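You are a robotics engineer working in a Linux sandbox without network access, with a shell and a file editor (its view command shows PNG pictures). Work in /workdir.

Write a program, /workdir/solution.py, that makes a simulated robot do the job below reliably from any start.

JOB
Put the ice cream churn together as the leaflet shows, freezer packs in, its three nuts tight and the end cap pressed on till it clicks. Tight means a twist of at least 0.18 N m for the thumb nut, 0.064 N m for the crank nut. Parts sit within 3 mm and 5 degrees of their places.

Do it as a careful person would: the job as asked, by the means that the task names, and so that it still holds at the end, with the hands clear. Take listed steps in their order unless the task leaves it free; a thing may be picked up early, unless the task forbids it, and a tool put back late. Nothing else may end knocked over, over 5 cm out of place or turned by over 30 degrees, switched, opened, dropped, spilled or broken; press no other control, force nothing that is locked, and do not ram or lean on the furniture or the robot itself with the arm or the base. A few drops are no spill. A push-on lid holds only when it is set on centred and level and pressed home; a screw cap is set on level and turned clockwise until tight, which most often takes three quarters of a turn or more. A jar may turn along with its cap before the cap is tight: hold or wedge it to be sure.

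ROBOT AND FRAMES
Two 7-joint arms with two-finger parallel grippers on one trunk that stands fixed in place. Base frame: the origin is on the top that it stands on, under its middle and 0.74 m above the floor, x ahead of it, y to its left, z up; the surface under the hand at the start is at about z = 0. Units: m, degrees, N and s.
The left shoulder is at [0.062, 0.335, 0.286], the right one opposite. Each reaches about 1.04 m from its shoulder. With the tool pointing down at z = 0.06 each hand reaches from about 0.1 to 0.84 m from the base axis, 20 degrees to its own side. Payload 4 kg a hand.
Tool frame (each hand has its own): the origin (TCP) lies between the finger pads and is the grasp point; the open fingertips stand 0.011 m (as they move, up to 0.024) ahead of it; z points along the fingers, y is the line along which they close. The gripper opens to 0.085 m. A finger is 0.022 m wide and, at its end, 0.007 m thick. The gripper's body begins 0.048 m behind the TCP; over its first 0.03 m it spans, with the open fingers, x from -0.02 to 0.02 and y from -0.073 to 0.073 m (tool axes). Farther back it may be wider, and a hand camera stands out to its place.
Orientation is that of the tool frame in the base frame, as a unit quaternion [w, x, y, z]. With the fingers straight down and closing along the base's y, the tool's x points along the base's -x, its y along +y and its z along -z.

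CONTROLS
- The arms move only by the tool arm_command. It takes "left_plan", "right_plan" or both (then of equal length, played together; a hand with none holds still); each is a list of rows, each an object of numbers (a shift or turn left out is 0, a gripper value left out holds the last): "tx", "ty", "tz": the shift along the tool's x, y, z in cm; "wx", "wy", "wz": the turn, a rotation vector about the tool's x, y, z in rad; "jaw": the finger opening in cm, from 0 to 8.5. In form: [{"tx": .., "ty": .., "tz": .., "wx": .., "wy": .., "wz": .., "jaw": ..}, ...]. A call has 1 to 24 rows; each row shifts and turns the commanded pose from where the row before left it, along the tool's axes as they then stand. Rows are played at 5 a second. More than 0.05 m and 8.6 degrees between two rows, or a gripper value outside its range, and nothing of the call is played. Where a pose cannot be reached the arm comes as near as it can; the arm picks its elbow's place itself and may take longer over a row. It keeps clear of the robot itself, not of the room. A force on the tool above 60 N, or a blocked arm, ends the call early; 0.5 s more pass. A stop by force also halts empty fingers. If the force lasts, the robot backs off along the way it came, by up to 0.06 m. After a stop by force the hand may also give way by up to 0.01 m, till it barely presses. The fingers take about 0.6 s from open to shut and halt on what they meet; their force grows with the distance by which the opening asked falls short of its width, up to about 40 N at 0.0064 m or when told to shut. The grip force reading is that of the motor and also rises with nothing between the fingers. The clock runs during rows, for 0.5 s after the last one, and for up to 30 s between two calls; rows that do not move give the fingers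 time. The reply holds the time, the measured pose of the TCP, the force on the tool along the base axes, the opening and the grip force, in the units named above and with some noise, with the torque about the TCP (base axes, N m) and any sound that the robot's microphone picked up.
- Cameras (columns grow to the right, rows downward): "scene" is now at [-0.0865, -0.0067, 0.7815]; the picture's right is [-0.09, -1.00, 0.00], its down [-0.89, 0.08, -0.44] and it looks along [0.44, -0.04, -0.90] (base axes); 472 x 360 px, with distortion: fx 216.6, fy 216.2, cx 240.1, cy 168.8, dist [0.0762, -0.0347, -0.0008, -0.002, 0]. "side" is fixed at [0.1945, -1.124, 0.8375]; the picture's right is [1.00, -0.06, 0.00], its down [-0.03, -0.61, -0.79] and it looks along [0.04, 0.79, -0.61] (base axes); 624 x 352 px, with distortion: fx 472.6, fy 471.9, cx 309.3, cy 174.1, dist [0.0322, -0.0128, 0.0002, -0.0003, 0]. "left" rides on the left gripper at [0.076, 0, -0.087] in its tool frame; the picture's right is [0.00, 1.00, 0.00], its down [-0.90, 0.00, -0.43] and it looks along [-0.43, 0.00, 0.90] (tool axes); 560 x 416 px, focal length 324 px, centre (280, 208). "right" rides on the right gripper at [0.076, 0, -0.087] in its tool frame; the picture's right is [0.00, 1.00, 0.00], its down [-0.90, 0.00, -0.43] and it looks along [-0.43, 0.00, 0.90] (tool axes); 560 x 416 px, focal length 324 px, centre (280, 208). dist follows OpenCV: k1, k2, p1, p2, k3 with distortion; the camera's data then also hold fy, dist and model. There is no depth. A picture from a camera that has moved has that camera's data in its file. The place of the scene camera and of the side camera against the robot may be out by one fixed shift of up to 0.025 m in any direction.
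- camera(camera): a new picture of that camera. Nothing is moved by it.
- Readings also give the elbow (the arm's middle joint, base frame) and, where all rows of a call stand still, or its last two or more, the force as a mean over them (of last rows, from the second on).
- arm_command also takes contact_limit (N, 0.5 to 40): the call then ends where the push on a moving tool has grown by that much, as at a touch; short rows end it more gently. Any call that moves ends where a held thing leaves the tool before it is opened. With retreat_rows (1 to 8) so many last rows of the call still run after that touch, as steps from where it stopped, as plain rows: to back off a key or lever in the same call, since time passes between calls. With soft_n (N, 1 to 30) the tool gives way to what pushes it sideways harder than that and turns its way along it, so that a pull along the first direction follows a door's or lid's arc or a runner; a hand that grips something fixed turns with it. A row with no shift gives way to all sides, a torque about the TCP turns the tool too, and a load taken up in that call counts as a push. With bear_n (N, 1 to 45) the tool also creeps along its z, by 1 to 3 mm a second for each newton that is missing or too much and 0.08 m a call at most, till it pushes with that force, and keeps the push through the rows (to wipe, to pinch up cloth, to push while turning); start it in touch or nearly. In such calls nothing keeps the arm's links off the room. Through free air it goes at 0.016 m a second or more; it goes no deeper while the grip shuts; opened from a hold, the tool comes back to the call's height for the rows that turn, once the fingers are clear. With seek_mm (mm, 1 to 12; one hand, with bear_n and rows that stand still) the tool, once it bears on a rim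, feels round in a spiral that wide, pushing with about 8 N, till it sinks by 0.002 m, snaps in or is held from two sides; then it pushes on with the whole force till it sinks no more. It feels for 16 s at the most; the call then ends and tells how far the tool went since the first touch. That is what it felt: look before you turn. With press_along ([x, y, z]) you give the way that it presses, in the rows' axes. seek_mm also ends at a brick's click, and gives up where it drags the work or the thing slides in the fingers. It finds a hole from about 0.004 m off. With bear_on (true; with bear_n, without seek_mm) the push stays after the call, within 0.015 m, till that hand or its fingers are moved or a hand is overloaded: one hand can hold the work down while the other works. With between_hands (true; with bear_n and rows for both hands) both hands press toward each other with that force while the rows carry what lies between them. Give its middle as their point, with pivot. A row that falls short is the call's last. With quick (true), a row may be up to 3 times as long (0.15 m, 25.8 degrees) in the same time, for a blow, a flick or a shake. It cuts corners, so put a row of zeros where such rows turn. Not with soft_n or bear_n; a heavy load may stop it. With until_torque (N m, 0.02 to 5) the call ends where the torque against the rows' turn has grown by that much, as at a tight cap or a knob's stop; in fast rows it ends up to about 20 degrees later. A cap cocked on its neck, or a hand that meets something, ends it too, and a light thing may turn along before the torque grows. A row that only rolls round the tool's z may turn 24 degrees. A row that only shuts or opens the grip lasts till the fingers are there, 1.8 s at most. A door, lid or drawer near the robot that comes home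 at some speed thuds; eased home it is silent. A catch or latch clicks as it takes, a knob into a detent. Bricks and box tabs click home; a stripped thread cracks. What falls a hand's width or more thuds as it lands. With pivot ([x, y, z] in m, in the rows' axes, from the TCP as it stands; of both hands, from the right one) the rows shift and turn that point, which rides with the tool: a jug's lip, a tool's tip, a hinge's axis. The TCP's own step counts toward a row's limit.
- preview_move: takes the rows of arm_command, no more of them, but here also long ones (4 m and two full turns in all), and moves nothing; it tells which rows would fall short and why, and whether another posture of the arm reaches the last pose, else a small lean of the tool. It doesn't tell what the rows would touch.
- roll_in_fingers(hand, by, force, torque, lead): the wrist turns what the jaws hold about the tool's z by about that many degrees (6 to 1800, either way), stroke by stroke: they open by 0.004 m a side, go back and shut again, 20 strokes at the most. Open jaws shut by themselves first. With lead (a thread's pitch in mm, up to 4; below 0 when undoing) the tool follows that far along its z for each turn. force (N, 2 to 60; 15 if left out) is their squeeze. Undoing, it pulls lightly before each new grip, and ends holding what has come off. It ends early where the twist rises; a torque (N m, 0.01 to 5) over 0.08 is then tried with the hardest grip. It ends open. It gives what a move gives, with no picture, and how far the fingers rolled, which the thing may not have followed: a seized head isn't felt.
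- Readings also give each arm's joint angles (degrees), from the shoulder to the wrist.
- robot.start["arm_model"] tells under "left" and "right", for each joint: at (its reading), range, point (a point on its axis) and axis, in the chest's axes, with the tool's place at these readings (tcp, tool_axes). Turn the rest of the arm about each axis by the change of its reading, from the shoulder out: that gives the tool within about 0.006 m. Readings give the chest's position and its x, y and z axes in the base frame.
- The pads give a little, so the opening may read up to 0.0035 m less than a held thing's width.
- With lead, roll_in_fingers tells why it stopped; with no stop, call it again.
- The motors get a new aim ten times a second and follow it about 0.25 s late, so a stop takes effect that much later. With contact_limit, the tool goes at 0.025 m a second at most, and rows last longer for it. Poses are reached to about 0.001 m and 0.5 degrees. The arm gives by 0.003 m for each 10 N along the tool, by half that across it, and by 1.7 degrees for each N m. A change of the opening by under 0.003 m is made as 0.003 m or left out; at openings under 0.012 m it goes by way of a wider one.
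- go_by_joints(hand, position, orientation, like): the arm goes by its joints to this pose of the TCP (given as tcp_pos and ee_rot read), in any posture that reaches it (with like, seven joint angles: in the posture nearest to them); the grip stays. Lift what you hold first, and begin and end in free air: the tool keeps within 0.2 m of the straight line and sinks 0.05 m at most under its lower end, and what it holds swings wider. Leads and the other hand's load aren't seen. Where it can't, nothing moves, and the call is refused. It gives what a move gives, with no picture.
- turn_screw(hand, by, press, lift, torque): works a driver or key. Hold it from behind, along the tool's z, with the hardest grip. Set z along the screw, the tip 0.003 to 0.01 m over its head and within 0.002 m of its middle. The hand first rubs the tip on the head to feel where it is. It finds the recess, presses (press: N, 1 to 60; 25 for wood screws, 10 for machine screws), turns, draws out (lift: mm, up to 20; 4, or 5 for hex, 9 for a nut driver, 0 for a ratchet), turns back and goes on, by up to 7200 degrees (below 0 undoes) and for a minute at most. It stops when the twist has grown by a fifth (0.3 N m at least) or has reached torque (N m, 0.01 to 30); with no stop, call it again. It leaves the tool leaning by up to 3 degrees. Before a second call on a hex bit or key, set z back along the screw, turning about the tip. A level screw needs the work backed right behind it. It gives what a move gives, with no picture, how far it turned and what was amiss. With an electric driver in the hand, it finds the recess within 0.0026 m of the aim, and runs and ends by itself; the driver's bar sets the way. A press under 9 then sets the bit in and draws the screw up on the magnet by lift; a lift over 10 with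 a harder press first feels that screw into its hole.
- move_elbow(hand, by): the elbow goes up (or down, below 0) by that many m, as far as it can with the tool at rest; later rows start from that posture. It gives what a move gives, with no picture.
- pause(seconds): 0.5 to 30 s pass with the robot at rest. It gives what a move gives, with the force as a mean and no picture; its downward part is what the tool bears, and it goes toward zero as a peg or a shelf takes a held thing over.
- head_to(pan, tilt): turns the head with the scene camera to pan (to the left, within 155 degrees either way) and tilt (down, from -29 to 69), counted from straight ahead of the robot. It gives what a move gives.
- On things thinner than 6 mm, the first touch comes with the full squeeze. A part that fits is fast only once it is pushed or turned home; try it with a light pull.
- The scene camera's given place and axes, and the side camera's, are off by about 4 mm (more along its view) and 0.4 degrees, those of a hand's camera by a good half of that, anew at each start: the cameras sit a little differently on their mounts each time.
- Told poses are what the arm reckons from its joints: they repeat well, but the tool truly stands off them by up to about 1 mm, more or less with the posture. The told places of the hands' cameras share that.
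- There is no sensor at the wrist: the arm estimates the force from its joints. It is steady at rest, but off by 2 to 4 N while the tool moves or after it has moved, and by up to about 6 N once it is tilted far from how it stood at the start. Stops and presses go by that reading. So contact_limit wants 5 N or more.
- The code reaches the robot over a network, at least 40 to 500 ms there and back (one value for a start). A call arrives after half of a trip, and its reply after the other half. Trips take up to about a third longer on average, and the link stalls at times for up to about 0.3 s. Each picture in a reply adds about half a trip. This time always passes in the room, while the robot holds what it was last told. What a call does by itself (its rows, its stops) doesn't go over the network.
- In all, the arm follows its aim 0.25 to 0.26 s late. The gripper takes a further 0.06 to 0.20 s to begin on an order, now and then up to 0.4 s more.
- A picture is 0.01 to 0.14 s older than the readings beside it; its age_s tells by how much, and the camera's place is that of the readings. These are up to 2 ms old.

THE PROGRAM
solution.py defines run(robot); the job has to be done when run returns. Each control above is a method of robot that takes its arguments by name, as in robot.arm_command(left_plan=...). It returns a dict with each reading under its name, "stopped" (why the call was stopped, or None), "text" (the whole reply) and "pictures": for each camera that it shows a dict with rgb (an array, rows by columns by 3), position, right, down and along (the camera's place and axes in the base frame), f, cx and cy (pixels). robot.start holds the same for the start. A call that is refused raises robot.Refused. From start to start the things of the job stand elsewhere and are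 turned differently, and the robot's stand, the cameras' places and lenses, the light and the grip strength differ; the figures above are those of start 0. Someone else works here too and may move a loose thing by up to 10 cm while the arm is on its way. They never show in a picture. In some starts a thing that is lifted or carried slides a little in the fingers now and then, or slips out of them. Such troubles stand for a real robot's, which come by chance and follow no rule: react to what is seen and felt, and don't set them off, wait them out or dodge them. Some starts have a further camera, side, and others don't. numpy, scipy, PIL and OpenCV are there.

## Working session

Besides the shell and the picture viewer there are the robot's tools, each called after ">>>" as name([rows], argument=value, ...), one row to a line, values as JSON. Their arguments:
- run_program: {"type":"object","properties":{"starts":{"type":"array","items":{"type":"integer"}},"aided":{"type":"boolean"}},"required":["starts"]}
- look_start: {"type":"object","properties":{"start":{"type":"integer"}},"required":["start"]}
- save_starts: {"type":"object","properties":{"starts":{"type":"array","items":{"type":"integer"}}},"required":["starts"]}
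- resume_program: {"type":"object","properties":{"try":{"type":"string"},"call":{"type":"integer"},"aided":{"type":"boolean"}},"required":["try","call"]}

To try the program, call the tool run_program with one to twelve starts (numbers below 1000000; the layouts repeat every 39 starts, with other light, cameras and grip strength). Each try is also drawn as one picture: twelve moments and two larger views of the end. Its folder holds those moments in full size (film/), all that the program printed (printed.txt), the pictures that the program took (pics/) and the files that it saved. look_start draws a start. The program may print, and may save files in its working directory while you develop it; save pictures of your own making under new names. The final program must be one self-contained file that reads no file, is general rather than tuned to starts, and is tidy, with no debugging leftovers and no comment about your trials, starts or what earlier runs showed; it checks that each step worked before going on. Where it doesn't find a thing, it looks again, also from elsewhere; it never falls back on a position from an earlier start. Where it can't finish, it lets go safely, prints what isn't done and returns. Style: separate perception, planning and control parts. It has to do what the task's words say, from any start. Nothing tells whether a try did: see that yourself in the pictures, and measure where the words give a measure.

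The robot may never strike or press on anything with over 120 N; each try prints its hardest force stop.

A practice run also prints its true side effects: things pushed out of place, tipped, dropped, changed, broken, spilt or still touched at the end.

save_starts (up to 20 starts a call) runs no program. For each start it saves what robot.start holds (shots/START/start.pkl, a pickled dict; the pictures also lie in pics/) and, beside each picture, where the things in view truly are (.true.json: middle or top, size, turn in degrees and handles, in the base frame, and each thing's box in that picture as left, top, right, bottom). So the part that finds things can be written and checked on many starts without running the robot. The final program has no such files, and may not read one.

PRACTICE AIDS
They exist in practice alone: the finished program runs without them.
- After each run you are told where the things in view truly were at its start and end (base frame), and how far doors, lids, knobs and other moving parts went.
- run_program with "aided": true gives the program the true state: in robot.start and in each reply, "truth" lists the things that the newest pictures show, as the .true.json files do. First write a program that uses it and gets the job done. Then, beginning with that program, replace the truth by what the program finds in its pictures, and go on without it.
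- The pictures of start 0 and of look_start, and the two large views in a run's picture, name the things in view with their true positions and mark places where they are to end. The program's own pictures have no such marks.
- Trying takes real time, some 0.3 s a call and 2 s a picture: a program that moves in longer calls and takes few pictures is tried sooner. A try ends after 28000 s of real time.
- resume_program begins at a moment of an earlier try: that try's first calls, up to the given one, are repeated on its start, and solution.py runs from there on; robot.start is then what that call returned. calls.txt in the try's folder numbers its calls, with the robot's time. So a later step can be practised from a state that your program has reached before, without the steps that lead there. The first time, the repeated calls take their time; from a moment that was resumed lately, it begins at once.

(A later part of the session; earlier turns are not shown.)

>>> run_program(starts=[2,3,6,8,10,11,13,14,15,17,18,20])

```text
start 2: the program ran to its end; ended at 1054 s after 308 calls; force stops 0; side effects: none; picture: runs/014_start2/film.png
truly, at the start (base frame, m): churn tub middle [0.28, -0.034, 0.084], turned -12.0 degrees; cream can middle [0.424, 0.351, 0.067], turned -93.0 degrees; dasher shaft middle [0.462, 0.15, 0.101], turned -90.0 degrees; paddle middle [0.24, -0.31, 0.022], turned -45.0 degrees; paddle middle [0.388, -0.347, 0.022], turned -1.0 degrees; paddle middle [0.484, -0.306, 0.022], turned 100.0 degrees; can lid middle [0.28, 0.26, 0.019], turned -90.0 degrees; freezer pack middle [0.22, 0.15, 0.063], turned -90.0 degrees; freezer pack middle [0.28, 0.15, 0.063], turned -90.0 degrees; freezer pack middle [0.485, 0.213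, 0.063], turned -161.0 degrees; freezer pack middle [0.384, 0.225, 0.063], turned 72.0 degrees; bridge middle [0.34, -0.215, 0.022], turned 0.0 degrees; bushing middle [0.225, -0.385, 0.017], turned -90.0 degrees; crank middle [0.385, -0.453, 0.04], turned -72.0 degrees; crank grip middle [0.466, -0.382, 0.031], turned 92.0 degrees; thumb nut middle [0.135, 0.213, 0.007], turned -95.0 degrees
truly, at the end (base frame, m): churn tub middle [0.283, -0.034, 0.084], turned -12.0 degrees; cream can middle [0.283, -0.034, 0.071], turned -149.0 degrees; dasher shaft middle [0.284, -0.034, 0.107], turned -145.0 degrees; paddle middle [0.284, -0.034, 0.049], turned -56.0 degrees; paddle middle [0.284, -0.034, 0.105], turned 35.0 degrees; paddle middle [0.283, -0.034, 0.077], turned 125.0 degrees; can lid middle [0.284, -0.034, 0.135], turned -102.0 degrees; freezer pack middle [0.249, 0.018, 0.067], turned -147.0 degrees; freezer pack middle [0.335, -0.001, 0.067], turned -57.0 degrees; freezer pack middle [0.317, -0.086, 0.067], turned -147.0 degrees; freezer pack middle [0.231, -0.069, 0.067], turned 123.0 degrees; bridge middle [0.283, -0.035, 0.153], turned -12.0 degrees; bushing middle [0.225, -0.385, 0.017], turned -90.0 degrees; crank middle [0.385, -0.453, 0.04], turned -72.0 degrees; crank grip middle [0.466, -0.382, 0.031], turned 92.0 degrees; thumb nut middle [0.384, -0.056, 0.164], turned -166.0 degrees
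Stopped, because the thumb nut does not get tight. Not fitted: thumb nut, thumb nut, bushing, crank, crank grip, crank nut, end cap.
1 troubles

start 3: the program ran to its end; ended at 1420 s after 600 calls; force stops 0; side effects: none; picture: runs/014_start3/film.png
truly, at the start (base frame, m): churn tub middle [0.294, 0.26, 0.084], turned -83.0 degrees; cream can middle [0.441, 0.626, 0.067], turned -156.0 degrees; dasher shaft middle [0.466, 0.451, 0.101], turned -92.0 degrees; paddle middle [0.24, -0.01, 0.022], turned -45.0 degrees; paddle middle [0.34, -0.01, 0.022], turned -45.0 degrees; paddle middle [0.44, -0.01, 0.022], turned -45.0 degrees; can lid middle [0.061, 0.479, 0.011], turned 137.0 degrees; freezer pack middle [0.224, 0.458, 0.063], turned -92.0 degrees; freezer pack middle [0.284, 0.457, 0.063], turned -92.0 degrees; freezer pack middle [0.346, 0.625, 0.063], turned 96.0 degrees; freezer pack middle [0.404, 0.453, 0.063], turned -92.0 degrees; bridge middle [0.34, 0.085, 0.022], turned 0.0 degrees; bushing middle [0.457, -0.156, 0.017], turned -155.0 degrees; crank middle [0.386, -0.121, 0.04], turned 45.0 degrees; crank grip middle [0.468, -0.101, 0.031], turned 69.0 degrees; thumb nut middle [0.22, 0.659, 0.015], turned -166.0 degrees
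truly, at the end (base frame, m): churn tub middle [0.294, 0.26, 0.084], turned -83.0 degrees; cream can middle [0.294, 0.26, 0.071], turned 89.0 degrees; dasher shaft middle [0.293, 0.26, 0.107], turned -119.0 degrees; paddle middle [0.293, 0.26, 0.105], turned -31.0 degrees; paddle middle [0.293, 0.26, 0.077], turned -30.0 degrees; paddle middle [0.293, 0.261, 0.049], turned -29.0 degrees; can lid middle [0.294, 0.261, 0.135], turned 126.0 degrees; freezer pack middle [0.332, 0.309, 0.067], turned -38.0 degrees; freezer pack middle [0.245, 0.297, 0.067], turned -127.0 degrees; freezer pack middle [0.343, 0.221, 0.067], turned 52.0 degrees; freezer pack middle [0.256, 0.21, 0.067], turned 143.0 degrees; bridge middle [0.294, 0.261, 0.153], turned -83.0 degrees; bushing middle [0.457, -0.156, 0.017], turned -155.0 degrees; crank middle [0.386, -0.121, 0.04], turned 45.0 degrees; crank grip middle [0.468, -0.101, 0.031], turned 69.0 degrees; thumb nut middle [0.13, -0.141, 0.007], turned 91.0 degrees
Stopped, because the thumb nut does not go into its place. Not fitted: thumb nut, bushing, crank, crank grip, crank nut, end cap.
8 troubles

start 6: the program ran to its end; ended at 1518 s after 702 calls; force stops 0; side effects: none; picture: runs/014_start6/film.png
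truly, at the start (base frame, m): churn tub middle [0.3, -0.136, 0.084], turned -89.0 degrees; cream can middle [0.478, 0.22, 0.067], turned -165.0 degrees; dasher shaft middle [0.462, 0.05, 0.101], turned -90.0 degrees; paddle middle [0.217, -0.418, 0.022], turned -44.0 degrees; paddle middle [0.317, -0.416, 0.022], turned -44.0 degrees; paddle middle [0.417, -0.413, 0.022], turned -44.0 degrees; can lid middle [0.212, 0.152, 0.019], turned -14.0 degrees; freezer pack middle [0.22, 0.05, 0.063], turned -90.0 degrees; freezer pack middle [0.447, -0.038, 0.055], turned -22.0 degrees; freezer pack middle [0.331, 0.152, 0.063], turned -159.0 degrees; freezer pack middle [0.37, 0.257, 0.063], turned -49.0 degrees; bridge middle [0.315, -0.321, 0.022], turned 1.0 degrees; bushing middle [0.502, -0.531, 0.009], turned 170.0 degrees; crank middle [0.296, -0.549, 0.04], turned -69.0 degrees; crank grip middle [0.36, -0.569, 0.031], turned 31.0 degrees; thumb nut middle [0.041, 0.183, 0.007], turned 159.0 degrees
truly, at the end (base frame, m): churn tub middle [0.3, -0.135, 0.084], turned -89.0 degrees; cream can middle [0.301, -0.136, 0.071], turned -147.0 degrees; dasher shaft middle [0.3, -0.136, 0.107], turned -78.0 degrees; paddle middle [0.3, -0.136, 0.105], turned 12.0 degrees; paddle middle [0.3, -0.136, 0.077], turned 14.0 degrees; paddle middle [0.3, -0.136, 0.049], turned 13.0 degrees; can lid middle [0.301, -0.135, 0.135], turned -38.0 degrees; freezer pack middle [0.344, -0.091, 0.067], turned 135.0 degrees; freezer pack middle [0.344, -0.178, 0.067], turned 45.0 degrees; freezer pack middle [0.256, -0.091, 0.067], turned -135.0 degrees; freezer pack middle [0.256, -0.179, 0.067], turned -44.0 degrees; bridge middle [0.3, -0.135, 0.153], turned 91.0 degrees; bushing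 middle [0.511, -0.481, 0.009], turned -60.0 degrees; crank middle [0.296, -0.549, 0.04], turned -69.0 degrees; crank grip middle [0.36, -0.569, 0.031], turned 31.0 degrees; thumb nut middle [0.299, -0.031, 0.167], turned 105.0 degrees
Stopped, because the bushing does not go into its place. Not fitted: bushing, crank, crank grip, crank nut, end cap.
9 troubles

start 8: the program ran to its end; ended at 1282 s after 617 calls; force stops 0; side effects: none; picture: runs/014_start8/film.png
truly, at the start (base frame, m): churn tub middle [0.322, -0.04, 0.084], turned 2.0 degrees; cream can middle [0.41, 0.309, 0.067], turned 29.0 degrees; dasher shaft middle [0.464, 0.16, 0.101], turned -90.0 degrees; paddle middle [0.229, -0.291, 0.022], turned -49.0 degrees; paddle middle [0.329, -0.298, 0.022], turned -49.0 degrees; paddle middle [0.445, -0.355, 0.022], turned -171.0 degrees; can lid middle [0.08, 0.191, 0.011], turned -91.0 degrees; freezer pack middle [0.222, 0.159, 0.063], turned -90.0 degrees; freezer pack middle [0.282, 0.159, 0.063], turned -90.0 degrees; freezer pack middle [0.342, 0.159, 0.063], turned -90.0 degrees; freezer pack middle [0.464, 0.212, 0.063], turned 16.0 degrees; bridge middle [0.336, -0.203, 0.022], turned -4.0 degrees; bushing middle [0.215, -0.438, 0.017], turned -178.0 degrees; crank middle [0.302, -0.383, 0.04], turned -4.0 degrees; crank grip middle [0.475, -0.262, 0.031], turned -154.0 degrees; thumb nut middle [0.202, 0.335, 0.015], turned -14.0 degrees
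truly, at the end (base frame, m): churn tub middle [0.323, -0.042, 0.084], turned 3.0 degrees; cream can middle [0.323, -0.041, 0.071], turned -29.0 degrees; dasher shaft middle [0.323, -0.041, 0.107], turned -146.0 degrees; paddle middle [0.323, -0.041, 0.049], turned -57.0 degrees; paddle middle [0.323, -0.041, 0.077], turned -54.0 degrees; paddle middle [0.323, -0.042, 0.105], turned -146.0 degrees; can lid middle [0.323, -0.041, 0.135], turned -126.0 degrees; freezer pack middle [0.364, 0.004, 0.067], turned -42.0 degrees; freezer pack middle [0.369, -0.083, 0.067], turned -133.0 degrees; freezer pack middle [0.281, -0.088, 0.067], turned -41.0 degrees; freezer pack middle [0.277, 0.0, 0.067], turned 48.0 degrees; bridge middle [0.322, -0.042, 0.153], turned 3.0 degrees; bushing middle [0.215, -0.438, 0.017], turned -178.0 degrees; crank middle [0.302, -0.383, 0.04], turned -4.0 degrees; crank grip middle [0.475, -0.262, 0.031], turned -154.0 degrees; thumb nut middle [0.219, -0.047, 0.164], turned -41.0 degrees
Stopped, because the thumb nut does not get tight. Not fitted: thumb nut, bushing, crank, crank grip, crank nut, end cap.
8 troubles

start 10: the program ran to its end; ended at 900 s after 326 calls; force stops 0; side effects: none; picture: runs/014_start10/film.png
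truly, at the start (base frame, m): churn tub middle [0.27, -0.137, 0.084], turned -87.0 degrees; cream can middle [0.461, 0.235, 0.067], turned -4.0 degrees; dasher shaft middle [0.462, 0.05, 0.101], turned -90.0 degrees; paddle middle [0.194, -0.419, 0.021], turned -154.0 degrees; paddle middle [0.35, -0.418, 0.022], turned -44.0 degrees; paddle middle [0.469, -0.464, 0.022], turned -29.0 degrees; can lid middle [0.048, 0.126, 0.011], turned -75.0 degrees; freezer pack middle [0.22, 0.05, 0.063], turned -90.0 degrees; freezer pack middle [0.387, 0.115, 0.063], turned -39.0 degrees; freezer pack middle [0.463, -0.072, 0.027], turned 101.0 degrees; freezer pack middle [0.323, 0.169, 0.063], turned 108.0 degrees; bridge middle [0.348, -0.323, 0.022], turned 1.0 degrees; bushing middle [0.421, -0.547, 0.017], turned 76.0 degrees; crank middle [0.374, -0.546, 0.04], turned 98.0 degrees; crank grip middle [0.317, -0.53, 0.031], turned 106.0 degrees; thumb nut middle [0.225, 0.25, 0.015], turned -90.0 degrees
truly, at the end (base frame, m): churn tub middle [0.27, -0.136, 0.084], turned -87.0 degrees; cream can middle [0.271, -0.136, 0.071], turned 46.0 degrees; dasher shaft middle [0.27, -0.136, 0.107], turned -132.0 degrees; paddle middle [0.27, -0.136, 0.105], turned 48.0 degrees; paddle middle [0.27, -0.136, 0.077], turned 47.0 degrees; paddle middle [0.27, -0.136, 0.049], turned 47.0 degrees; can lid middle [0.27, -0.135, 0.135], turned -115.0 degrees; freezer pack middle [0.224, -0.094, 0.067], turned -132.0 degrees; freezer pack middle [0.316, -0.178, 0.067], turned -132.0 degrees; freezer pack middle [0.311, -0.09, 0.067], turned -42.0 degrees; freezer pack middle [0.228, -0.182, 0.067], turned 139.0 degrees; bridge middle [0.269, -0.136, 0.153], turned 93.0 degrees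; bushing middle [0.421, -0.547, 0.017], turned 76.0 degrees; crank middle [0.374, -0.546, 0.04], turned 98.0 degrees; crank grip middle [0.317, -0.53, 0.031], turned 106.0 degrees; thumb nut middle [0.265, -0.032, 0.164], turned -128.0 degrees
Stopped, because the place of the thumb nut is out of reach. Not fitted: thumb nut, bushing, crank, crank grip, crank nut, end cap.
8 troubles

start 11: the program ran to its end; ended at 1759 s after 745 calls; force stops 0; side effects: none; picture: runs/014_start11/film.png
truly, at the start (base frame, m): churn tub middle [0.329, 0.15, 0.084], turned -177.0 degrees; cream can middle [0.457, 0.555, 0.067], turned 94.0 degrees; dasher shaft middle [0.462, 0.35, 0.101], turned -90.0 degrees; paddle middle [0.24, -0.11, 0.022], turned -45.0 degrees; paddle middle [0.34, -0.11, 0.022], turned -45.0 degrees; paddle middle [0.469, -0.117, 0.022], turned -162.0 degrees; can lid middle [0.3, 0.461, 0.019], turned 93.0 degrees; freezer pack middle [0.22, 0.35, 0.063], turned -90.0 degrees; freezer pack middle [0.274, 0.269, 0.049], turned -176.0 degrees; freezer pack middle [0.34, 0.35, 0.063], turned -90.0 degrees; freezer pack middle [0.391, 0.446, 0.063], turned 42.0 degrees; bridge middle [0.34, -0.015, 0.022], turned 0.0 degrees; bushing middle [0.177, -0.209, 0.012], turned 143.0 degrees; crank middle [0.187, -0.274, 0.032], turned -2.0 degrees; crank grip middle [0.305, -0.263, 0.031], turned 88.0 degrees; thumb nut middle [0.028, 0.467, 0.007], turned 22.0 degrees
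truly, at the end (base frame, m): churn tub middle [0.33, 0.15, 0.084], turned -178.0 degrees; cream can middle [0.331, 0.15, 0.071], turned 21.0 degrees; dasher shaft middle [0.331, 0.15, 0.107], turned -162.0 degrees; paddle middle [0.331, 0.15, 0.105], turned 16.0 degrees; paddle middle [0.331, 0.15, 0.077], turned 16.0 degrees; paddle middle [0.331, 0.15, 0.049], turned -163.0 degrees; can lid middle [0.332, 0.15, 0.135], turned 39.0 degrees; freezer pack middle [0.289, 0.104, 0.067], turned 138.0 degrees; freezer pack middle [0.376, 0.107, 0.067], turned -133.0 degrees; freezer pack middle [0.373, 0.195, 0.067], turned -43.0 degrees; freezer pack middle [0.284, 0.191, 0.067], turned -134.0 degrees; bridge middle [0.33, 0.15, 0.153], turned 3.0 degrees; bushing middle [0.177, -0.209, 0.012], turned 143.0 degrees; crank middle [0.187, -0.274, 0.032], turned -2.0 degrees; crank grip middle [0.305, -0.263, 0.031], turned 87.0 degrees; thumb nut middle [0.333, 0.501, 0.015], turned -10.0 degrees
Stopped, because the thumb nut does not go into its place. Not fitted: thumb nut, bushing, crank, crank grip, crank nut, end cap.
11 troubles

start 13: the program ran to its end; ended at 1547 s after 476 calls; force stops 0; side effects: none; picture: runs/014_start13/film.png
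truly, at the start (base frame, m): churn tub middle [0.268, -0.044, 0.084], turned -163.0 degrees; cream can middle [0.394, 0.302, 0.067], turned 19.0 degrees; dasher shaft middle [0.462, 0.15, 0.101], turned -90.0 degrees; paddle middle [0.227, -0.325, 0.022], turned -45.0 degrees; paddle middle [0.327, -0.325, 0.022], turned -45.0 degrees; paddle middle [0.466, -0.362, 0.022], turned 92.0 degrees; can lid middle [0.271, 0.247, 0.019], turned 8.0 degrees; freezer pack middle [0.22, 0.15, 0.063], turned -90.0 degrees; freezer pack middle [0.28, 0.15, 0.063], turned -90.0 degrees; freezer pack middle [0.477, 0.026, 0.027], turned -86.0 degrees; freezer pack middle [0.414, 0.206, 0.063], turned 11.0 degrees; bridge middle [0.327, -0.23, 0.022], turned 0.0 degrees; bushing middle [0.212, -0.4, 0.017], turned -90.0 degrees; crank middle [0.306, -0.412, 0.04], turned 0.0 degrees; crank grip middle [0.353, -0.459, 0.031], turned 133.0 degrees; thumb nut middle [0.172, 0.346, 0.007], turned -125.0 degrees
truly, at the end (base frame, m): churn tub middle [0.268, -0.044, 0.084], turned -163.0 degrees; cream can middle [0.268, -0.045, 0.071], turned 6.0 degrees; dasher shaft middle [0.268, -0.045, 0.107], turned -104.0 degrees; paddle middle [0.268, -0.045, 0.077], turned -13.0 degrees; paddle middle [0.268, -0.045, 0.105], turned -17.0 degrees; can lid middle [0.269, -0.045, 0.135], turned -9.0 degrees; freezer pack middle [0.323, -0.074, 0.067], turned -118.0 degrees; freezer pack middle [0.239, -0.1, 0.067], turned -28.0 degrees; freezer pack middle [0.213, -0.015, 0.067], turned 63.0 degrees; freezer pack middle [0.297, 0.01, 0.067], turned -28.0 degrees; bridge middle [0.267, -0.045, 0.153], turned 17.0 degrees; bushing middle [0.212, -0.4, 0.017], turned -90.0 degrees;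 crank middle [0.306, -0.412, 0.04], turned 0.0 degrees; crank grip middle [0.353, -0.459, 0.031], turned 133.0 degrees; thumb nut middle [0.367, -0.014, 0.164], turned 134.0 degrees; thumb nut middle [0.168, -0.075, 0.164], turned -24.0 degrees
Stopped, because the place of the bushing is out of reach. Not fitted: bushing, crank, crank grip, crank nut, end cap.
14 troubles

start 14: the program ran to its end; ended at 1576 s after 728 calls; force stops 0; side effects: none; picture: runs/014_start14/film.png
truly, at the start (base frame, m): churn tub middle [0.298, 0.058, 0.084], turned -88.0 degrees; cream can middle [0.394, 0.443, 0.067], turned 172.0 degrees; dasher shaft middle [0.462, 0.25, 0.101], turned -90.0 degrees; paddle middle [0.22, -0.209, 0.022], turned -45.0 degrees; paddle middle [0.39, -0.231, 0.022], turned -86.0 degrees; paddle middle [0.183, -0.356, 0.022], turned 88.0 degrees; can lid middle [0.28, 0.36, 0.019], turned -90.0 degrees; freezer pack middle [0.22, 0.25, 0.063], turned -90.0 degrees; freezer pack middle [0.487, 0.317, 0.063], turned -137.0 degrees; freezer pack middle [0.374, 0.331, 0.063], turned -129.0 degrees; freezer pack middle [0.452, 0.165, 0.055], turned 164.0 degrees; bridge middle [0.32, -0.114, 0.022], turned 0.0 degrees; bushing middle [0.464, -0.379, 0.009], turned 56.0 degrees; crank middle [0.323, -0.376, 0.032], turned 177.0 degrees; crank grip middle [0.496, -0.32, 0.023], turned 68.0 degrees; thumb nut middle [0.225, 0.45, 0.015], turned -90.0 degrees
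truly, at the end (base frame, m): churn tub middle [0.297, 0.06, 0.084], turned -89.0 degrees; cream can middle [0.297, 0.06, 0.071], turned 99.0 degrees; dasher shaft middle [0.296, 0.06, 0.107], turned -163.0 degrees; paddle middle [0.297, 0.06, 0.077], turned 17.0 degrees; paddle middle [0.297, 0.06, 0.049], turned -74.0 degrees; paddle middle [0.297, 0.06, 0.105], turned -164.0 degrees; can lid middle [0.296, 0.06, 0.135], turned -105.0 degrees; freezer pack middle [0.341, 0.016, 0.067], turned -133.0 degrees; freezer pack middle [0.251, 0.103, 0.067], turned -133.0 degrees; freezer pack middle [0.253, 0.014, 0.067], turned 136.0 degrees; freezer pack middle [0.34, 0.105, 0.067], turned 136.0 degrees; bridge middle [0.297, 0.059, 0.153], turned -89.0 degrees; bushing middle [0.35, -0.24, 0.017], turned -40.0 degrees; crank middle [0.323, -0.376, 0.032], turned 177.0 degrees; crank grip middle [0.496, -0.32, 0.023], turned 68.0 degrees; thumb nut middle [0.294, 0.164, 0.164], turned -164.0 degrees
Stopped, because the bushing does not go into its place. Not fitted: bushing, crank, crank grip, crank nut, end cap.
10 troubles

start 15: the program ran to its end; ended at 637 s after 279 calls; force stops 0; side effects: none; picture: runs/014_start15/film.png
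truly, at the start (base frame, m): churn tub middle [0.244, 0.166, 0.084], turned 177.0 degrees; cream can middle [0.399, 0.491, 0.067], turned 178.0 degrees; dasher shaft middle [0.412, 0.35, 0.101], turned -90.0 degrees; paddle middle [0.19, -0.11, 0.022], turned -45.0 degrees; paddle middle [0.29, -0.11, 0.022], turned -45.0 degrees; paddle middle [0.453, -0.107, 0.02], turned 101.0 degrees; can lid middle [0.171, 0.453, 0.019], turned -86.0 degrees; freezer pack middle [0.17, 0.35, 0.063], turned -90.0 degrees; freezer pack middle [0.414, 0.231, 0.027], turned 80.0 degrees; freezer pack middle [0.261, 0.506, 0.063], turned 173.0 degrees; freezer pack middle [0.299, 0.45, 0.063], turned 93.0 degrees; bridge middle [0.29, -0.015, 0.022], turned 0.0 degrees; bushing middle [0.175, -0.185, 0.017], turned -90.0 degrees; crank middle [0.324, -0.236, 0.04], turned 90.0 degrees; crank grip middle [0.261, -0.241, 0.031], turned 62.0 degrees; thumb nut middle [0.073, 0.418, 0.007], turned 8.0 degrees
truly, at the end (base frame, m): churn tub middle [0.244, 0.166, 0.084], turned 177.0 degrees; cream can middle [0.245, 0.166, 0.071], turned 56.0 degrees; dasher shaft middle [0.245, 0.167, 0.107], turned -123.0 degrees; paddle middle [0.245, 0.167, 0.077], turned -33.0 degrees; paddle middle [0.245, 0.166, 0.049], turned -31.0 degrees; paddle middle [0.244, 0.167, 0.105], turned 150.0 degrees; can lid middle [0.245, 0.166, 0.135], turned -119.0 degrees; freezer pack middle [0.198, 0.125, 0.067], turned 132.0 degrees; freezer pack middle [0.53, 0.542, 0.055], turned -120.0 degrees; freezer pack middle [0.203, 0.213, 0.067], turned 42.0 degrees; freezer pack middle [0.29, 0.208, 0.067], turned -48.0 degrees; bridge middle [0.29, -0.015, 0.022], turned 0.0 degrees; bushing middle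 [0.175, -0.185, 0.017], turned -90.0 degrees; crank middle [0.324, -0.236, 0.04], turned 90.0 degrees; crank grip middle [0.261, -0.241, 0.031], turned 62.0 degrees; thumb nut middle [0.073, 0.418, 0.007], turned 8.0 degrees
Stopped, because something is in the way on the table. Not fitted: freezer pack, bridge, thumb nut, thumb nut, bushing, crank, crank grip, crank nut, end cap.
10 troubles

start 17: the program ran to its end; ended at 1535 s after 703 calls; force stops 0; side effects: none; picture: runs/014_start17/film.png
truly, at the start (base frame, m): churn tub middle [0.242, 0.064, 0.084], turned 171.0 degrees; cream can middle [0.376, 0.402, 0.067], turned -159.0 degrees; dasher shaft middle [0.449, 0.25, 0.101], turned -90.0 degrees; paddle middle [0.179, -0.273, 0.02], turned 5.0 degrees; paddle middle [0.34, -0.21, 0.022], turned -45.0 degrees; paddle middle [0.44, -0.21, 0.022], turned -45.0 degrees; can lid middle [0.252, 0.369, 0.019], turned -7.0 degrees; freezer pack middle [0.207, 0.25, 0.063], turned -90.0 degrees; freezer pack middle [0.267, 0.25, 0.063], turned -90.0 degrees; freezer pack middle [0.327, 0.25, 0.063], turned -90.0 degrees; freezer pack middle [0.453, 0.127, 0.011], turned -173.0 degrees; bridge middle [0.34, -0.115, 0.022], turned 0.0 degrees; bushing middle [0.346, -0.355, 0.017], turned -100.0 degrees; crank middle [0.319, -0.297, 0.04], turned 0.0 degrees; crank grip middle [0.438, -0.316, 0.031], turned -151.0 degrees; thumb nut middle [0.212, 0.45, 0.015], turned -90.0 degrees
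truly, at the end (base frame, m): churn tub middle [0.241, 0.064, 0.084], turned 171.0 degrees; cream can middle [0.242, 0.064, 0.071], turned 133.0 degrees; dasher shaft middle [0.242, 0.065, 0.107], turned -158.0 degrees; paddle middle [0.241, 0.065, 0.105], turned -67.0 degrees; paddle middle [0.242, 0.065, 0.049], turned -68.0 degrees; paddle middle [0.241, 0.064, 0.077], turned -68.0 degrees; can lid middle [0.242, 0.065, 0.135], turned -61.0 degrees; freezer pack middle [0.191, 0.027, 0.067], turned -54.0 degrees; freezer pack middle [0.278, 0.014, 0.067], turned -143.0 degrees; freezer pack middle [0.292, 0.1, 0.067], turned -53.0 degrees; freezer pack middle [0.204, 0.113, 0.067], turned 37.0 degrees; bridge middle [0.241, 0.063, 0.153], turned -9.0 degrees; bushing middle [0.346, -0.355, 0.017], turned -100.0 degrees; crank middle [0.319, -0.297, 0.04], turned 0.0 degrees; crank grip middle [0.438, -0.316, 0.031], turned -151.0 degrees; thumb nut middle [0.151, -0.182, 0.007], turned 145.0 degrees
Stopped, because the thumb nut does not go into its place. Not fitted: thumb nut, bushing, crank, crank grip, crank nut, end cap.
10 troubles

start 18: the program ran to its end; ended at 978 s after 354 calls; force stops 0; side effects: none; picture: runs/014_start18/film.png
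truly, at the start (base frame, m): churn tub middle [0.294, -0.123, 0.084], turned -172.0 degrees; cream can middle [0.453, 0.233, 0.067], turned 17.0 degrees; dasher shaft middle [0.43, 0.051, 0.101], turned -92.0 degrees; paddle middle [0.196, -0.381, 0.022], turned -4.0 degrees; paddle middle [0.302, -0.386, 0.022], turned 178.0 degrees; paddle middle [0.463, -0.413, 0.022], turned 107.0 degrees; can lid middle [0.267, 0.164, 0.019], turned 176.0 degrees; freezer pack middle [0.188, 0.06, 0.063], turned -92.0 degrees; freezer pack middle [0.383, 0.114, 0.063], turned -34.0 degrees; freezer pack middle [0.308, 0.055, 0.063], turned -92.0 degrees; freezer pack middle [0.315, 0.258, 0.063], turned -180.0 degrees; bridge middle [0.325, -0.278, 0.022], turned 0.0 degrees; bushing middle [0.209, -0.447, 0.017], turned -90.0 degrees; crank middle [0.302, -0.46, 0.04], turned 0.0 degrees; crank grip middle [0.416, -0.5, 0.031], turned 177.0 degrees; thumb nut middle [0.086, 0.233, 0.007], turned 18.0 degrees
truly, at the end (base frame, m): churn tub middle [0.293, -0.124, 0.084], turned -173.0 degrees; cream can middle [0.294, -0.124, 0.071], turned 7.0 degrees; dasher shaft middle [0.294, -0.123, 0.107], turned -96.0 degrees; paddle middle [0.293, -0.123, 0.105], turned -6.0 degrees; paddle middle [0.293, -0.123, 0.077], turned 174.0 degrees; paddle middle [0.293, -0.123, 0.049], turned 174.0 degrees; can lid middle [0.293, -0.123, 0.135], turned 151.0 degrees; freezer pack middle [0.331, -0.074, 0.067], turned -38.0 degrees; freezer pack middle [0.254, -0.172, 0.067], turned -38.0 degrees; freezer pack middle [0.342, -0.162, 0.067], turned -128.0 degrees; freezer pack middle [0.244, -0.085, 0.067], turned -128.0 degrees; bridge middle [0.292, -0.123, 0.153], turned 7.0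 degrees; bushing middle [0.209, -0.447, 0.017], turned -90.0 degrees; crank middle [0.302, -0.46, 0.04], turned 0.0 degrees; crank grip middle [0.416, -0.5, 0.031], turned 177.0 degrees; thumb nut middle [0.332, -0.581, 0.007], turned -22.0 degrees
Stopped, because the place of the thumb nut is out of reach. Not fitted: thumb nut, bushing, crank, crank grip, crank nut, end cap.
8 troubles

start 20: the program ran to its end; ended at 980 s after 352 calls; force stops 0; side effects: none; picture: runs/014_start20/film.png
truly, at the start (base frame, m): churn tub middle [0.327, -0.038, 0.084], turned 95.0 degrees; cream can middle [0.435, 0.338, 0.067], turned 31.0 degrees; dasher shaft middle [0.451, 0.167, 0.101], turned -87.0 degrees; paddle middle [0.24, -0.31, 0.022], turned -45.0 degrees; paddle middle [0.34, -0.31, 0.022], turned -45.0 degrees; paddle middle [0.503, -0.504, 0.014], turned 156.0 degrees; can lid middle [0.263, 0.266, 0.019], turned -87.0 degrees; freezer pack middle [0.209, 0.153, 0.063], turned -87.0 degrees; freezer pack middle [0.269, 0.156, 0.063], turned -87.0 degrees; freezer pack middle [0.329, 0.16, 0.063], turned -87.0 degrees; freezer pack middle [0.468, 0.133, 0.063], turned 5.0 degrees; bridge middle [0.34, -0.215, 0.022], turned 0.0 degrees; bushing middle [0.225, -0.385, 0.017], turned -90.0 degrees; crank middle [0.225, -0.461, 0.04], turned -75.0 degrees; crank grip middle [0.465, -0.401, 0.031], turned 15.0 degrees; thumb nut middle [0.108, 0.187, 0.007], turned -156.0 degrees
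truly, at the end (base frame, m): churn tub middle [0.327, -0.037, 0.084], turned 96.0 degrees; cream can middle [0.328, -0.037, 0.071], turned -22.0 degrees; dasher shaft middle [0.328, -0.038, 0.107], turned -145.0 degrees; paddle middle [0.328, -0.038, 0.049], turned -57.0 degrees; paddle middle [0.328, -0.038, 0.105], turned 35.0 degrees; paddle middle [0.328, -0.037, 0.077], turned -145.0 degrees; can lid middle [0.328, -0.037, 0.135], turned -110.0 degrees; freezer pack middle [0.288, -0.085, 0.067], turned -39.0 degrees; freezer pack middle [0.279, 0.001, 0.067], turned -130.0 degrees; freezer pack middle [0.367, 0.01, 0.067], turned 141.0 degrees; freezer pack middle [0.376, -0.077, 0.067], turned 51.0 degrees; bridge middle [0.327, -0.038, 0.153], turned -84.0 degrees; bushing middle [0.225, -0.385, 0.017], turned -90.0 degrees; crank middle [0.225, -0.461, 0.04], turned -75.0 degrees; crank grip middle [0.465, -0.401, 0.031], turned 15.0 degrees; thumb nut middle [0.317, 0.066, 0.164], turned 165.0 degrees
Stopped, because the place of the thumb nut is out of reach. Not fitted: thumb nut, bushing, crank, crank grip, crank nut, end cap.
8 troubles
```

```bash
cd /workdir; ls; ls runs | tail -20; wc -l src/*; cat src/80_job.py
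```

```text
build.sh
dev
pics
runs
shots
solution.py
src
start0
tmp
013_start0
013_start11
013_start19
013_start2
013_start3
013_start5
013_start6
013_start8
014_start10
014_start11
014_start13
014_start14
014_start15
014_start17
014_start18
014_start2
014_start20
014_start3
014_start6
014_start8
    18 src/00_head.py
   215 src/10_geometry.py
    58 src/20_shapes.py
   200 src/25_parts.py
   189 src/30_fit.py
    43 src/35_mount.py
   205 src/40_find.py
   215 src/45_scene.py
    69 src/50_kinematics.py
   165 src/55_space.py
   393 src/60_grasp.py
   141 src/70_arm.py
   242 src/75_worker.py
   328 src/80_job.py
  2481 total


# ======================================================================================
# The job
# ======================================================================================

# The leaflet's steps in their order.
SEATS = (Seat(CAN, TUB, shift(z=FLOOR), 9, 140),
         Seat(SHAFT, CAN, shift(z=5), 13, 135, SQUARE),
         *(Seat(PADDLE, SHAFT, shift(z=z), 180 - z, 205 - z, SQUARE, drop=93 - z, aside=35)
           for z in (18, 46, 74)),
         Seat(LID, CAN, shift(z=112), 67, 95, aside=55),
         *(Seat(PACK, TUB, sleeve @ shift(z=FLOOR), 23, 160, ACROSS) for sleeve in SLEEVES),
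         Seat(BRIDGE, TUB, shift(z=149.5), 47, 80, ALONG),
         *(Seat(THUMB_NUT, TUB, stud @ shift(z=157.3), 10.7, 50, twist=0.25) for stud in STUDS),
         Seat(BUSHING, BRIDGE, shift(z=-0.3), 48, 75, aside=20),
         Seat(CRANK, SHAFT, shift(z=150), 30, 60, SQUARE, aside=20),
         Seat(GRIP, CRANK, CRANK_PIN @ shift(z=7.7), 56, 80, aside=20),
         Seat(CRANK_NUT, CRANK, shift(z=17.5), 12.5, 63, twist=0.1),
         Seat(CAP, CRANK, CRANK_PIN @ shift(z=54), 10, 45))

# How far the parts that carry others can stand off their seats: slide, lift, lean and spin.
PLAY = {CAN: (1.5 * MM, 0.01 * MM, 0.01, 0.01), SHAFT: (1.5 * MM, 0.01 * MM, 0.01, 5),
        BRIDGE: (1.5 * MM, 0.01 * MM, 0.01, 2), CRANK: (1.2 * MM, 0.3 * MM, 1, 5)}


class Job(Worker):
    """The assembly of the churn."""

    def __init__(self, robot):
        super().__init__(robot)
        self.churn = []

    def built(self, kind):
        return next(thing for thing in self.churn if thing.kind is kind)

    def loose(self, kind):
        return [thing for thing in self.scene.all_of(kind) if thing not in self.churn]

    def prepared(self, seat):
        """A seat bound to its carrier, with the arms and the turns that can serve it."""
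        seat = replace(seat, parent=self.built(seat.carrier))
        if seat.kind is CRANK:
            holds = {yaw: cheapest(self.planner.steadying(arm, seat.pose @ turn("z", yaw))
                                   for arm in self.arms) for yaw in seat.yaws}
            best = cheapest(holds.values())
            seat.yaws = tuple(yaw for yaw, hold in holds.items()
                              if not best or (hold and hold.cost < best.cost + 3))
        if seat.kind is CRANK_NUT:
            holds = [self.planner.steadying(arm, seat.parent.pose) for arm in self.arms]
            best = cheapest(holds)
            seat.arms = tuple(arm for arm, hold in zip(self.arms, holds)
                              if hold and hold.cost < best.cost + 4)
        seat.arms = self.planner.finishers(seat)
        if not seat.arms:
            raise Trouble(f"the place of the {seat.kind.name} is out of reach")
        return seat

    def move_with(self, thing, pose):
        """Give a part of the churn a new pose; all that rides on it moves along."""
        motion = pose @ inverse(thing.pose)
        riders = [part for part, seat in zip(self.churn[1:], SEATS)
                  if thing.kind is TUB or seat.carrier is thing.kind is CRANK]
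        for part in [thing, *riders]:
            part.pose = motion @ part.pose

    def refit(self, arm, view, thing, spread, pose=None):
        """Fit a part of the churn to a view of a hand, starting from its own or from a given pose."""
        other = self.other(arm)
        blockers = [part.body for part in self.churn if part is not thing]
        blockers.append((gripper_shape(round(2 * other.opening / MM)), other.pose))
        if arm.load:
            blockers.append((arm.load.thing.kind.shape, view.tool @ arm.load.in_hand))
        return fit_shape(thing.kind.shape, thing.pose if pose is None else pose, [view], spread,
                         blockers)

    def track_tub(self, arm, view):
        """Measure the tub; returns whether it was seen."""
        fit = self.refit(arm, view, self.churn[0], freedom(3 * MM, 0.01 * MM, 0.01, 2))
        if fit.support > 0.55:
            self.move_with(self.churn[0], fit.pose)
        return fit.support > 0.55

    def track_carriers(self, arm, view):
        """Measure the parts that carry others; the crank may have turned by any angle."""
        for thing in [thing for thing in self.churn if thing.kind in PLAY]:
            spread = freedom(*PLAY[thing.kind])
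            fit = self.refit(arm, view, thing, spread)
            if thing.kind is CRANK and fit.support < 0.55:
                fit = max((self.refit(arm, view, thing, spread, thing.pose @ turn("z", yaw))
                           for yaw in range(0, 360, 12)),
                          key=lambda fit: fit.support * (fit.count > 60))
            if fit.support > 0.55 and fit.count > 25:
                self.move_with(thing, fit.pose)

    def find_tub_again(self, arm):
        """The tub has been moved: look for it from above."""
        tub = self.churn[0]
        views = self.overlook(arm, tub.pose[:3, 3])
        known, self.scene.things = self.scene.things, [
            thing for thing in self.scene.things if thing not in self.churn]
        found = self.scene.find(TUB, views, tub.middle, 0.25)
        self.scene.things = known
        if found and found.score > Scene.SURE:
            flip = 180 * (found.pose[:3, 0] @ tub.pose[:3, 0] < 0)
            self.move_with(tub, found.pose @ turn("z", flip))

    def hover(self, arm, seat, goal):
        """Bring the part in a hand over its seat, and measure both from there."""
        tool = raised(seat.nearest(goal), seat.goals.rise) @ inverse(arm.load.in_hand)
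        spot = shift(*-seat.aside * MM * unit(tool[:3, 0] * [1, 1, 0])) @ tool
        if arm.kinematics.solve(spot) is None or self.planner.route(arm, spot) is None:
            spot = tool
        with self.on_trial(arm, raised(tool, -seat.goals.rise)):
            self.travel(arm, spot)
        view = self.look(arm)
        self.check_load(arm, view)
        seen = self.track_tub(arm, view)
        self.track_carriers(arm, view)
        return seen

    @staticmethod
    def over_seat(arm, seat, height):
        """The pose of the tool that holds its part at a height over the place of release."""
        return raised(seat.nearest(arm.part), height) @ inverse(arm.load.in_hand)

    @staticmethod
    def shortfall(arm, seat):
        return arm.part[2, 3] - seat.nearest(arm.part)[2, 3]

    def lower(self, arm, seat):
        """Lower the part in a hand till it touches; returns whether it got to where it should."""
        entry = (seat.entry - seat.drop) * MM
        stages = [(entry + 0.012, 0.005), (entry + 0.003, 0.003), (min(entry, 0.012) - 0.004, 0.004),
                  (0 if seat.drop else -0.007, 0.002)]
        touched = any(arm.feel(self.over_seat(arm, seat, height), pace) for height, pace in stages
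                      if height < self.shortfall(arm, seat))
        left = 8.8 if seat.twist else 2.5
        return (touched or seat.drop) and self.shortfall(arm, seat) < left * MM

    def insert(self, arm, seat, goal):
        """Bring the part in a hand into its seat; one that catches is measured anew and felt in."""
        for seek in (0, 3, 6):
            if not self.hover(arm, seat, goal):
                self.find_tub_again(arm)
                continue
            goal = seat.nearest(arm.part)
            arm.glide(self.over_seat(arm, seat, seat.goals.rise))
            if self.lower(arm, seat):
                return
            if seek and self.shortfall(arm, seat) > 0:
                before = arm.pose
                arm.press(9, seek_mm=seek)
                if before[2, 3] - arm.pose[2, 3] > 1.5 * MM and self.lower(arm, seat):
                    return
            arm.feel(raised(arm.pose, seat.goals.rise - self.shortfall(arm, seat)))
        raise Trouble(f"the {seat.kind.name} does not go into its place")

    def measure(self, arm, seat, thing, lift):
        """Fit a part that has been let go at its seat, or within about lift of its height."""
        view = self.look(arm)
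        self.track_tub(arm, view)
        self.track_carriers(arm, view)
        spread = freedom(1.5 * MM, lift, 2, 2 if thing.kind.turns else 0.01)
        return self.refit(arm, view, thing, spread, seat.place(thing.pose))

    def has_dropped_in(self, arm, seat):
        """Whether a part that has just slipped out of a hand has fallen into its seat."""
        thing = arm.lost
        if np.linalg.norm((thing.pose - seat.pose)[:2, 3]) > 0.008:
            return False
        arm.feel(raised(arm.pose, max(0.05 - seat.height(thing.pose), 0.02)))
        arm.set_jaw(0.05)
        fit = self.measure(arm, seat, thing, 4 * MM)
        if fit.support < 0.58 or seat.height(fit.pose) > (9.5 if seat.twist else 3.5) * MM:
            return False
        thing.pose, arm.lost = fit.pose, None
        self.scene.things.append(thing)
        return True

    @staticmethod
    def plumb(arm, point):
        """The hand's pose made upright and brought to a point."""
        return make_pose((levelled(arm.pose @ OVER) @ OVER)[:3, :3], point)

    def screw(self, arm, seat, nut):
        """Turn a nut that rests on its thread down till it is tight."""
        height, was_tight = seat.height(nut.pose), False
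        grasp = grasp_pose(nut.kind.holds[0], 0, 0)[2, 3]
        for _ in range(12):
            if arm.opening > (nut.kind.holds[0].width + 3) * MM:
                self.track_tub(arm, self.look(arm))
                arm.feel(self.plumb(arm, seat.pose[:3, 3] + (height + grasp) * UP))
            rolled, tight = arm.roll(90 if was_tight else 540, seat.twist)
            if tight and was_tight:
                nut.pose = raised(seat.pose, height)
                if height < 3.5 * MM or seat.height(self.measure(arm, seat, nut, 3 * MM).pose) < 0.003:
                    nut.pose = seat.pose
                    return
                rolled, tight = arm.roll(-300, 2 * seat.twist)[0], False
            height, was_tight = max(height - rolled / 360 * THREAD, 0), tight
        raise Failure(f"the {nut.kind.name} does not get tight")

    @contextmanager
    def crank_held(self, arm):
        """The crank would turn along with its nut, so the other hand forks its grip."""
        for attempt in range(3):
            hold = self.planner.steadying(arm, self.built(CRANK).pose)
            if hold is None:
                raise Trouble("the crank cannot be held")
            try:
                with self.on_trial(hold.arm, hold.tool):
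                    hold.arm.set_jaw(hold.opening)
                    self.travel(hold.arm, hold.standoff)
                    self.close_on(hold)
                break
            except Trouble:
                if attempt == 2:
                    raise
        hold.arm.set_jaw(hold.arm.opening + 3.2 * MM)
        try:
            yield
        finally:
            hold.arm.set_jaw(hold.opening)
            hold.arm.glide(hold.standoff)

    def tighten(self, arm, seat, nut):
        """Make a nut tight that has been set on its thread."""
        with self.crank_held(arm) if seat.kind is CRANK_NUT else nullcontext():
            if arm.load:
                nut.pose, arm.load = arm.part, None
                self.scene.things.append(nut)
            try:
                self.screw(arm, seat, nut)
            except Trouble as trouble:
                raise Failure(trouble) from trouble

    def snap_on(self, arm, seat, cap):
        """Press the cap that rests on its pin with the shut fingers, till it clicks."""
        if arm.load:
            self.let_go(arm, seat.pose)
        top = seat.pose[:3, 3] + (cap.kind.shape.high[2] + fingertip(0)) * UP
        for _ in range(2):
            arm.glide(self.plumb(arm, top + 0.012 * UP))
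            arm.set_jaw(0)
            arm.feel(self.plumb(arm, top - 0.006 * UP), 0.002)
            if any(arm.press(force) for force in (20, 32, 45)):
                return
        raise Failure("the end cap does not click")

    def install(self, seat):
        """Fetch a part, fit it, fasten it, draw the hand back and look at the result."""
        if not self.loose(seat.kind):
            self.search(seat.kind)
        arm, goal = self.fetch(self.loose(seat.kind), seat)
        thing = arm.load.thing
        try:
            self.insert(arm, seat, goal)
        except Trouble:
            if not (arm.lost and self.has_dropped_in(arm, seat)):
                raise
        if seat.twist:
            self.tighten(arm, seat, thing)
        elif seat.kind is CAP:
            self.snap_on(arm, seat, thing)
        elif arm.load:
            if seat.kind is LID:
                arm.press(20)
            self.let_go(arm, seat.place(arm.part))
        self.churn.append(thing)
        arm.glide(raised(arm.pose, 0.05))
        self.confirm(arm, seat, thing)

    def confirm(self, arm, seat, thing):
        """A part that is seen to stand off its seat counts as loose again."""
        fit = self.measure(arm, seat, thing, 3 * MM)
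        fastened = seat.twist or seat.kind is CAP
        if not fastened and fit.support > 0.65 and fit.count > 60 and seat.height(fit.pose) > 4 * MM:
            thing.pose = fit.pose
            self.churn.remove(thing)
            raise Trouble(f"the {thing.kind.name} is not down in its place")

    def persist(self, action, attempts):
        """Try an action, and after trouble put things in order and try again."""
        for attempt in range(attempts):
            try:
                self.recover()
                return action()
            except Trouble:
                if attempt == attempts - 1:
                    raise

    def begin(self):
        self.take_stock()
        if not self.scene.all_of(TUB):
            raise Trouble("the tub is nowhere to be seen")
        self.churn = self.scene.all_of(TUB)

    def install_next(self, count):
        """Fit the next part, unless the churn already has count parts."""
        if len(self.churn) < count:
            self.install(self.prepared(SEATS[len(self.churn) - 1]))

    def assemble(self):
        if not self.churn:
            self.persist(self.begin, 2)
        while len(self.churn) <= len(SEATS):
            self.persist(partial(self.install_next, len(self.churn) + 1), 8)

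    def withdraw(self):
        """Put down what is held and take both hands away."""
        for arm in self.arms:
            arm.lost = None
        for arm in self.arms:
            self.persist(lambda: self.park(arm), 3)


def run(robot):
    job = Job(robot)
    try:
        job.assemble()
    except (Trouble, Failure) as trouble:
        undone = [seat.kind.name for seat in SEATS[max(len(job.churn) - 1, 0):]]
        print(f"Stopped, because {trouble}. Not fitted: {', '.join(undone)}.")
    try:
        job.withdraw()
    except Trouble as trouble:
        print(f"The hands are not clear, because {trouble}.")
```

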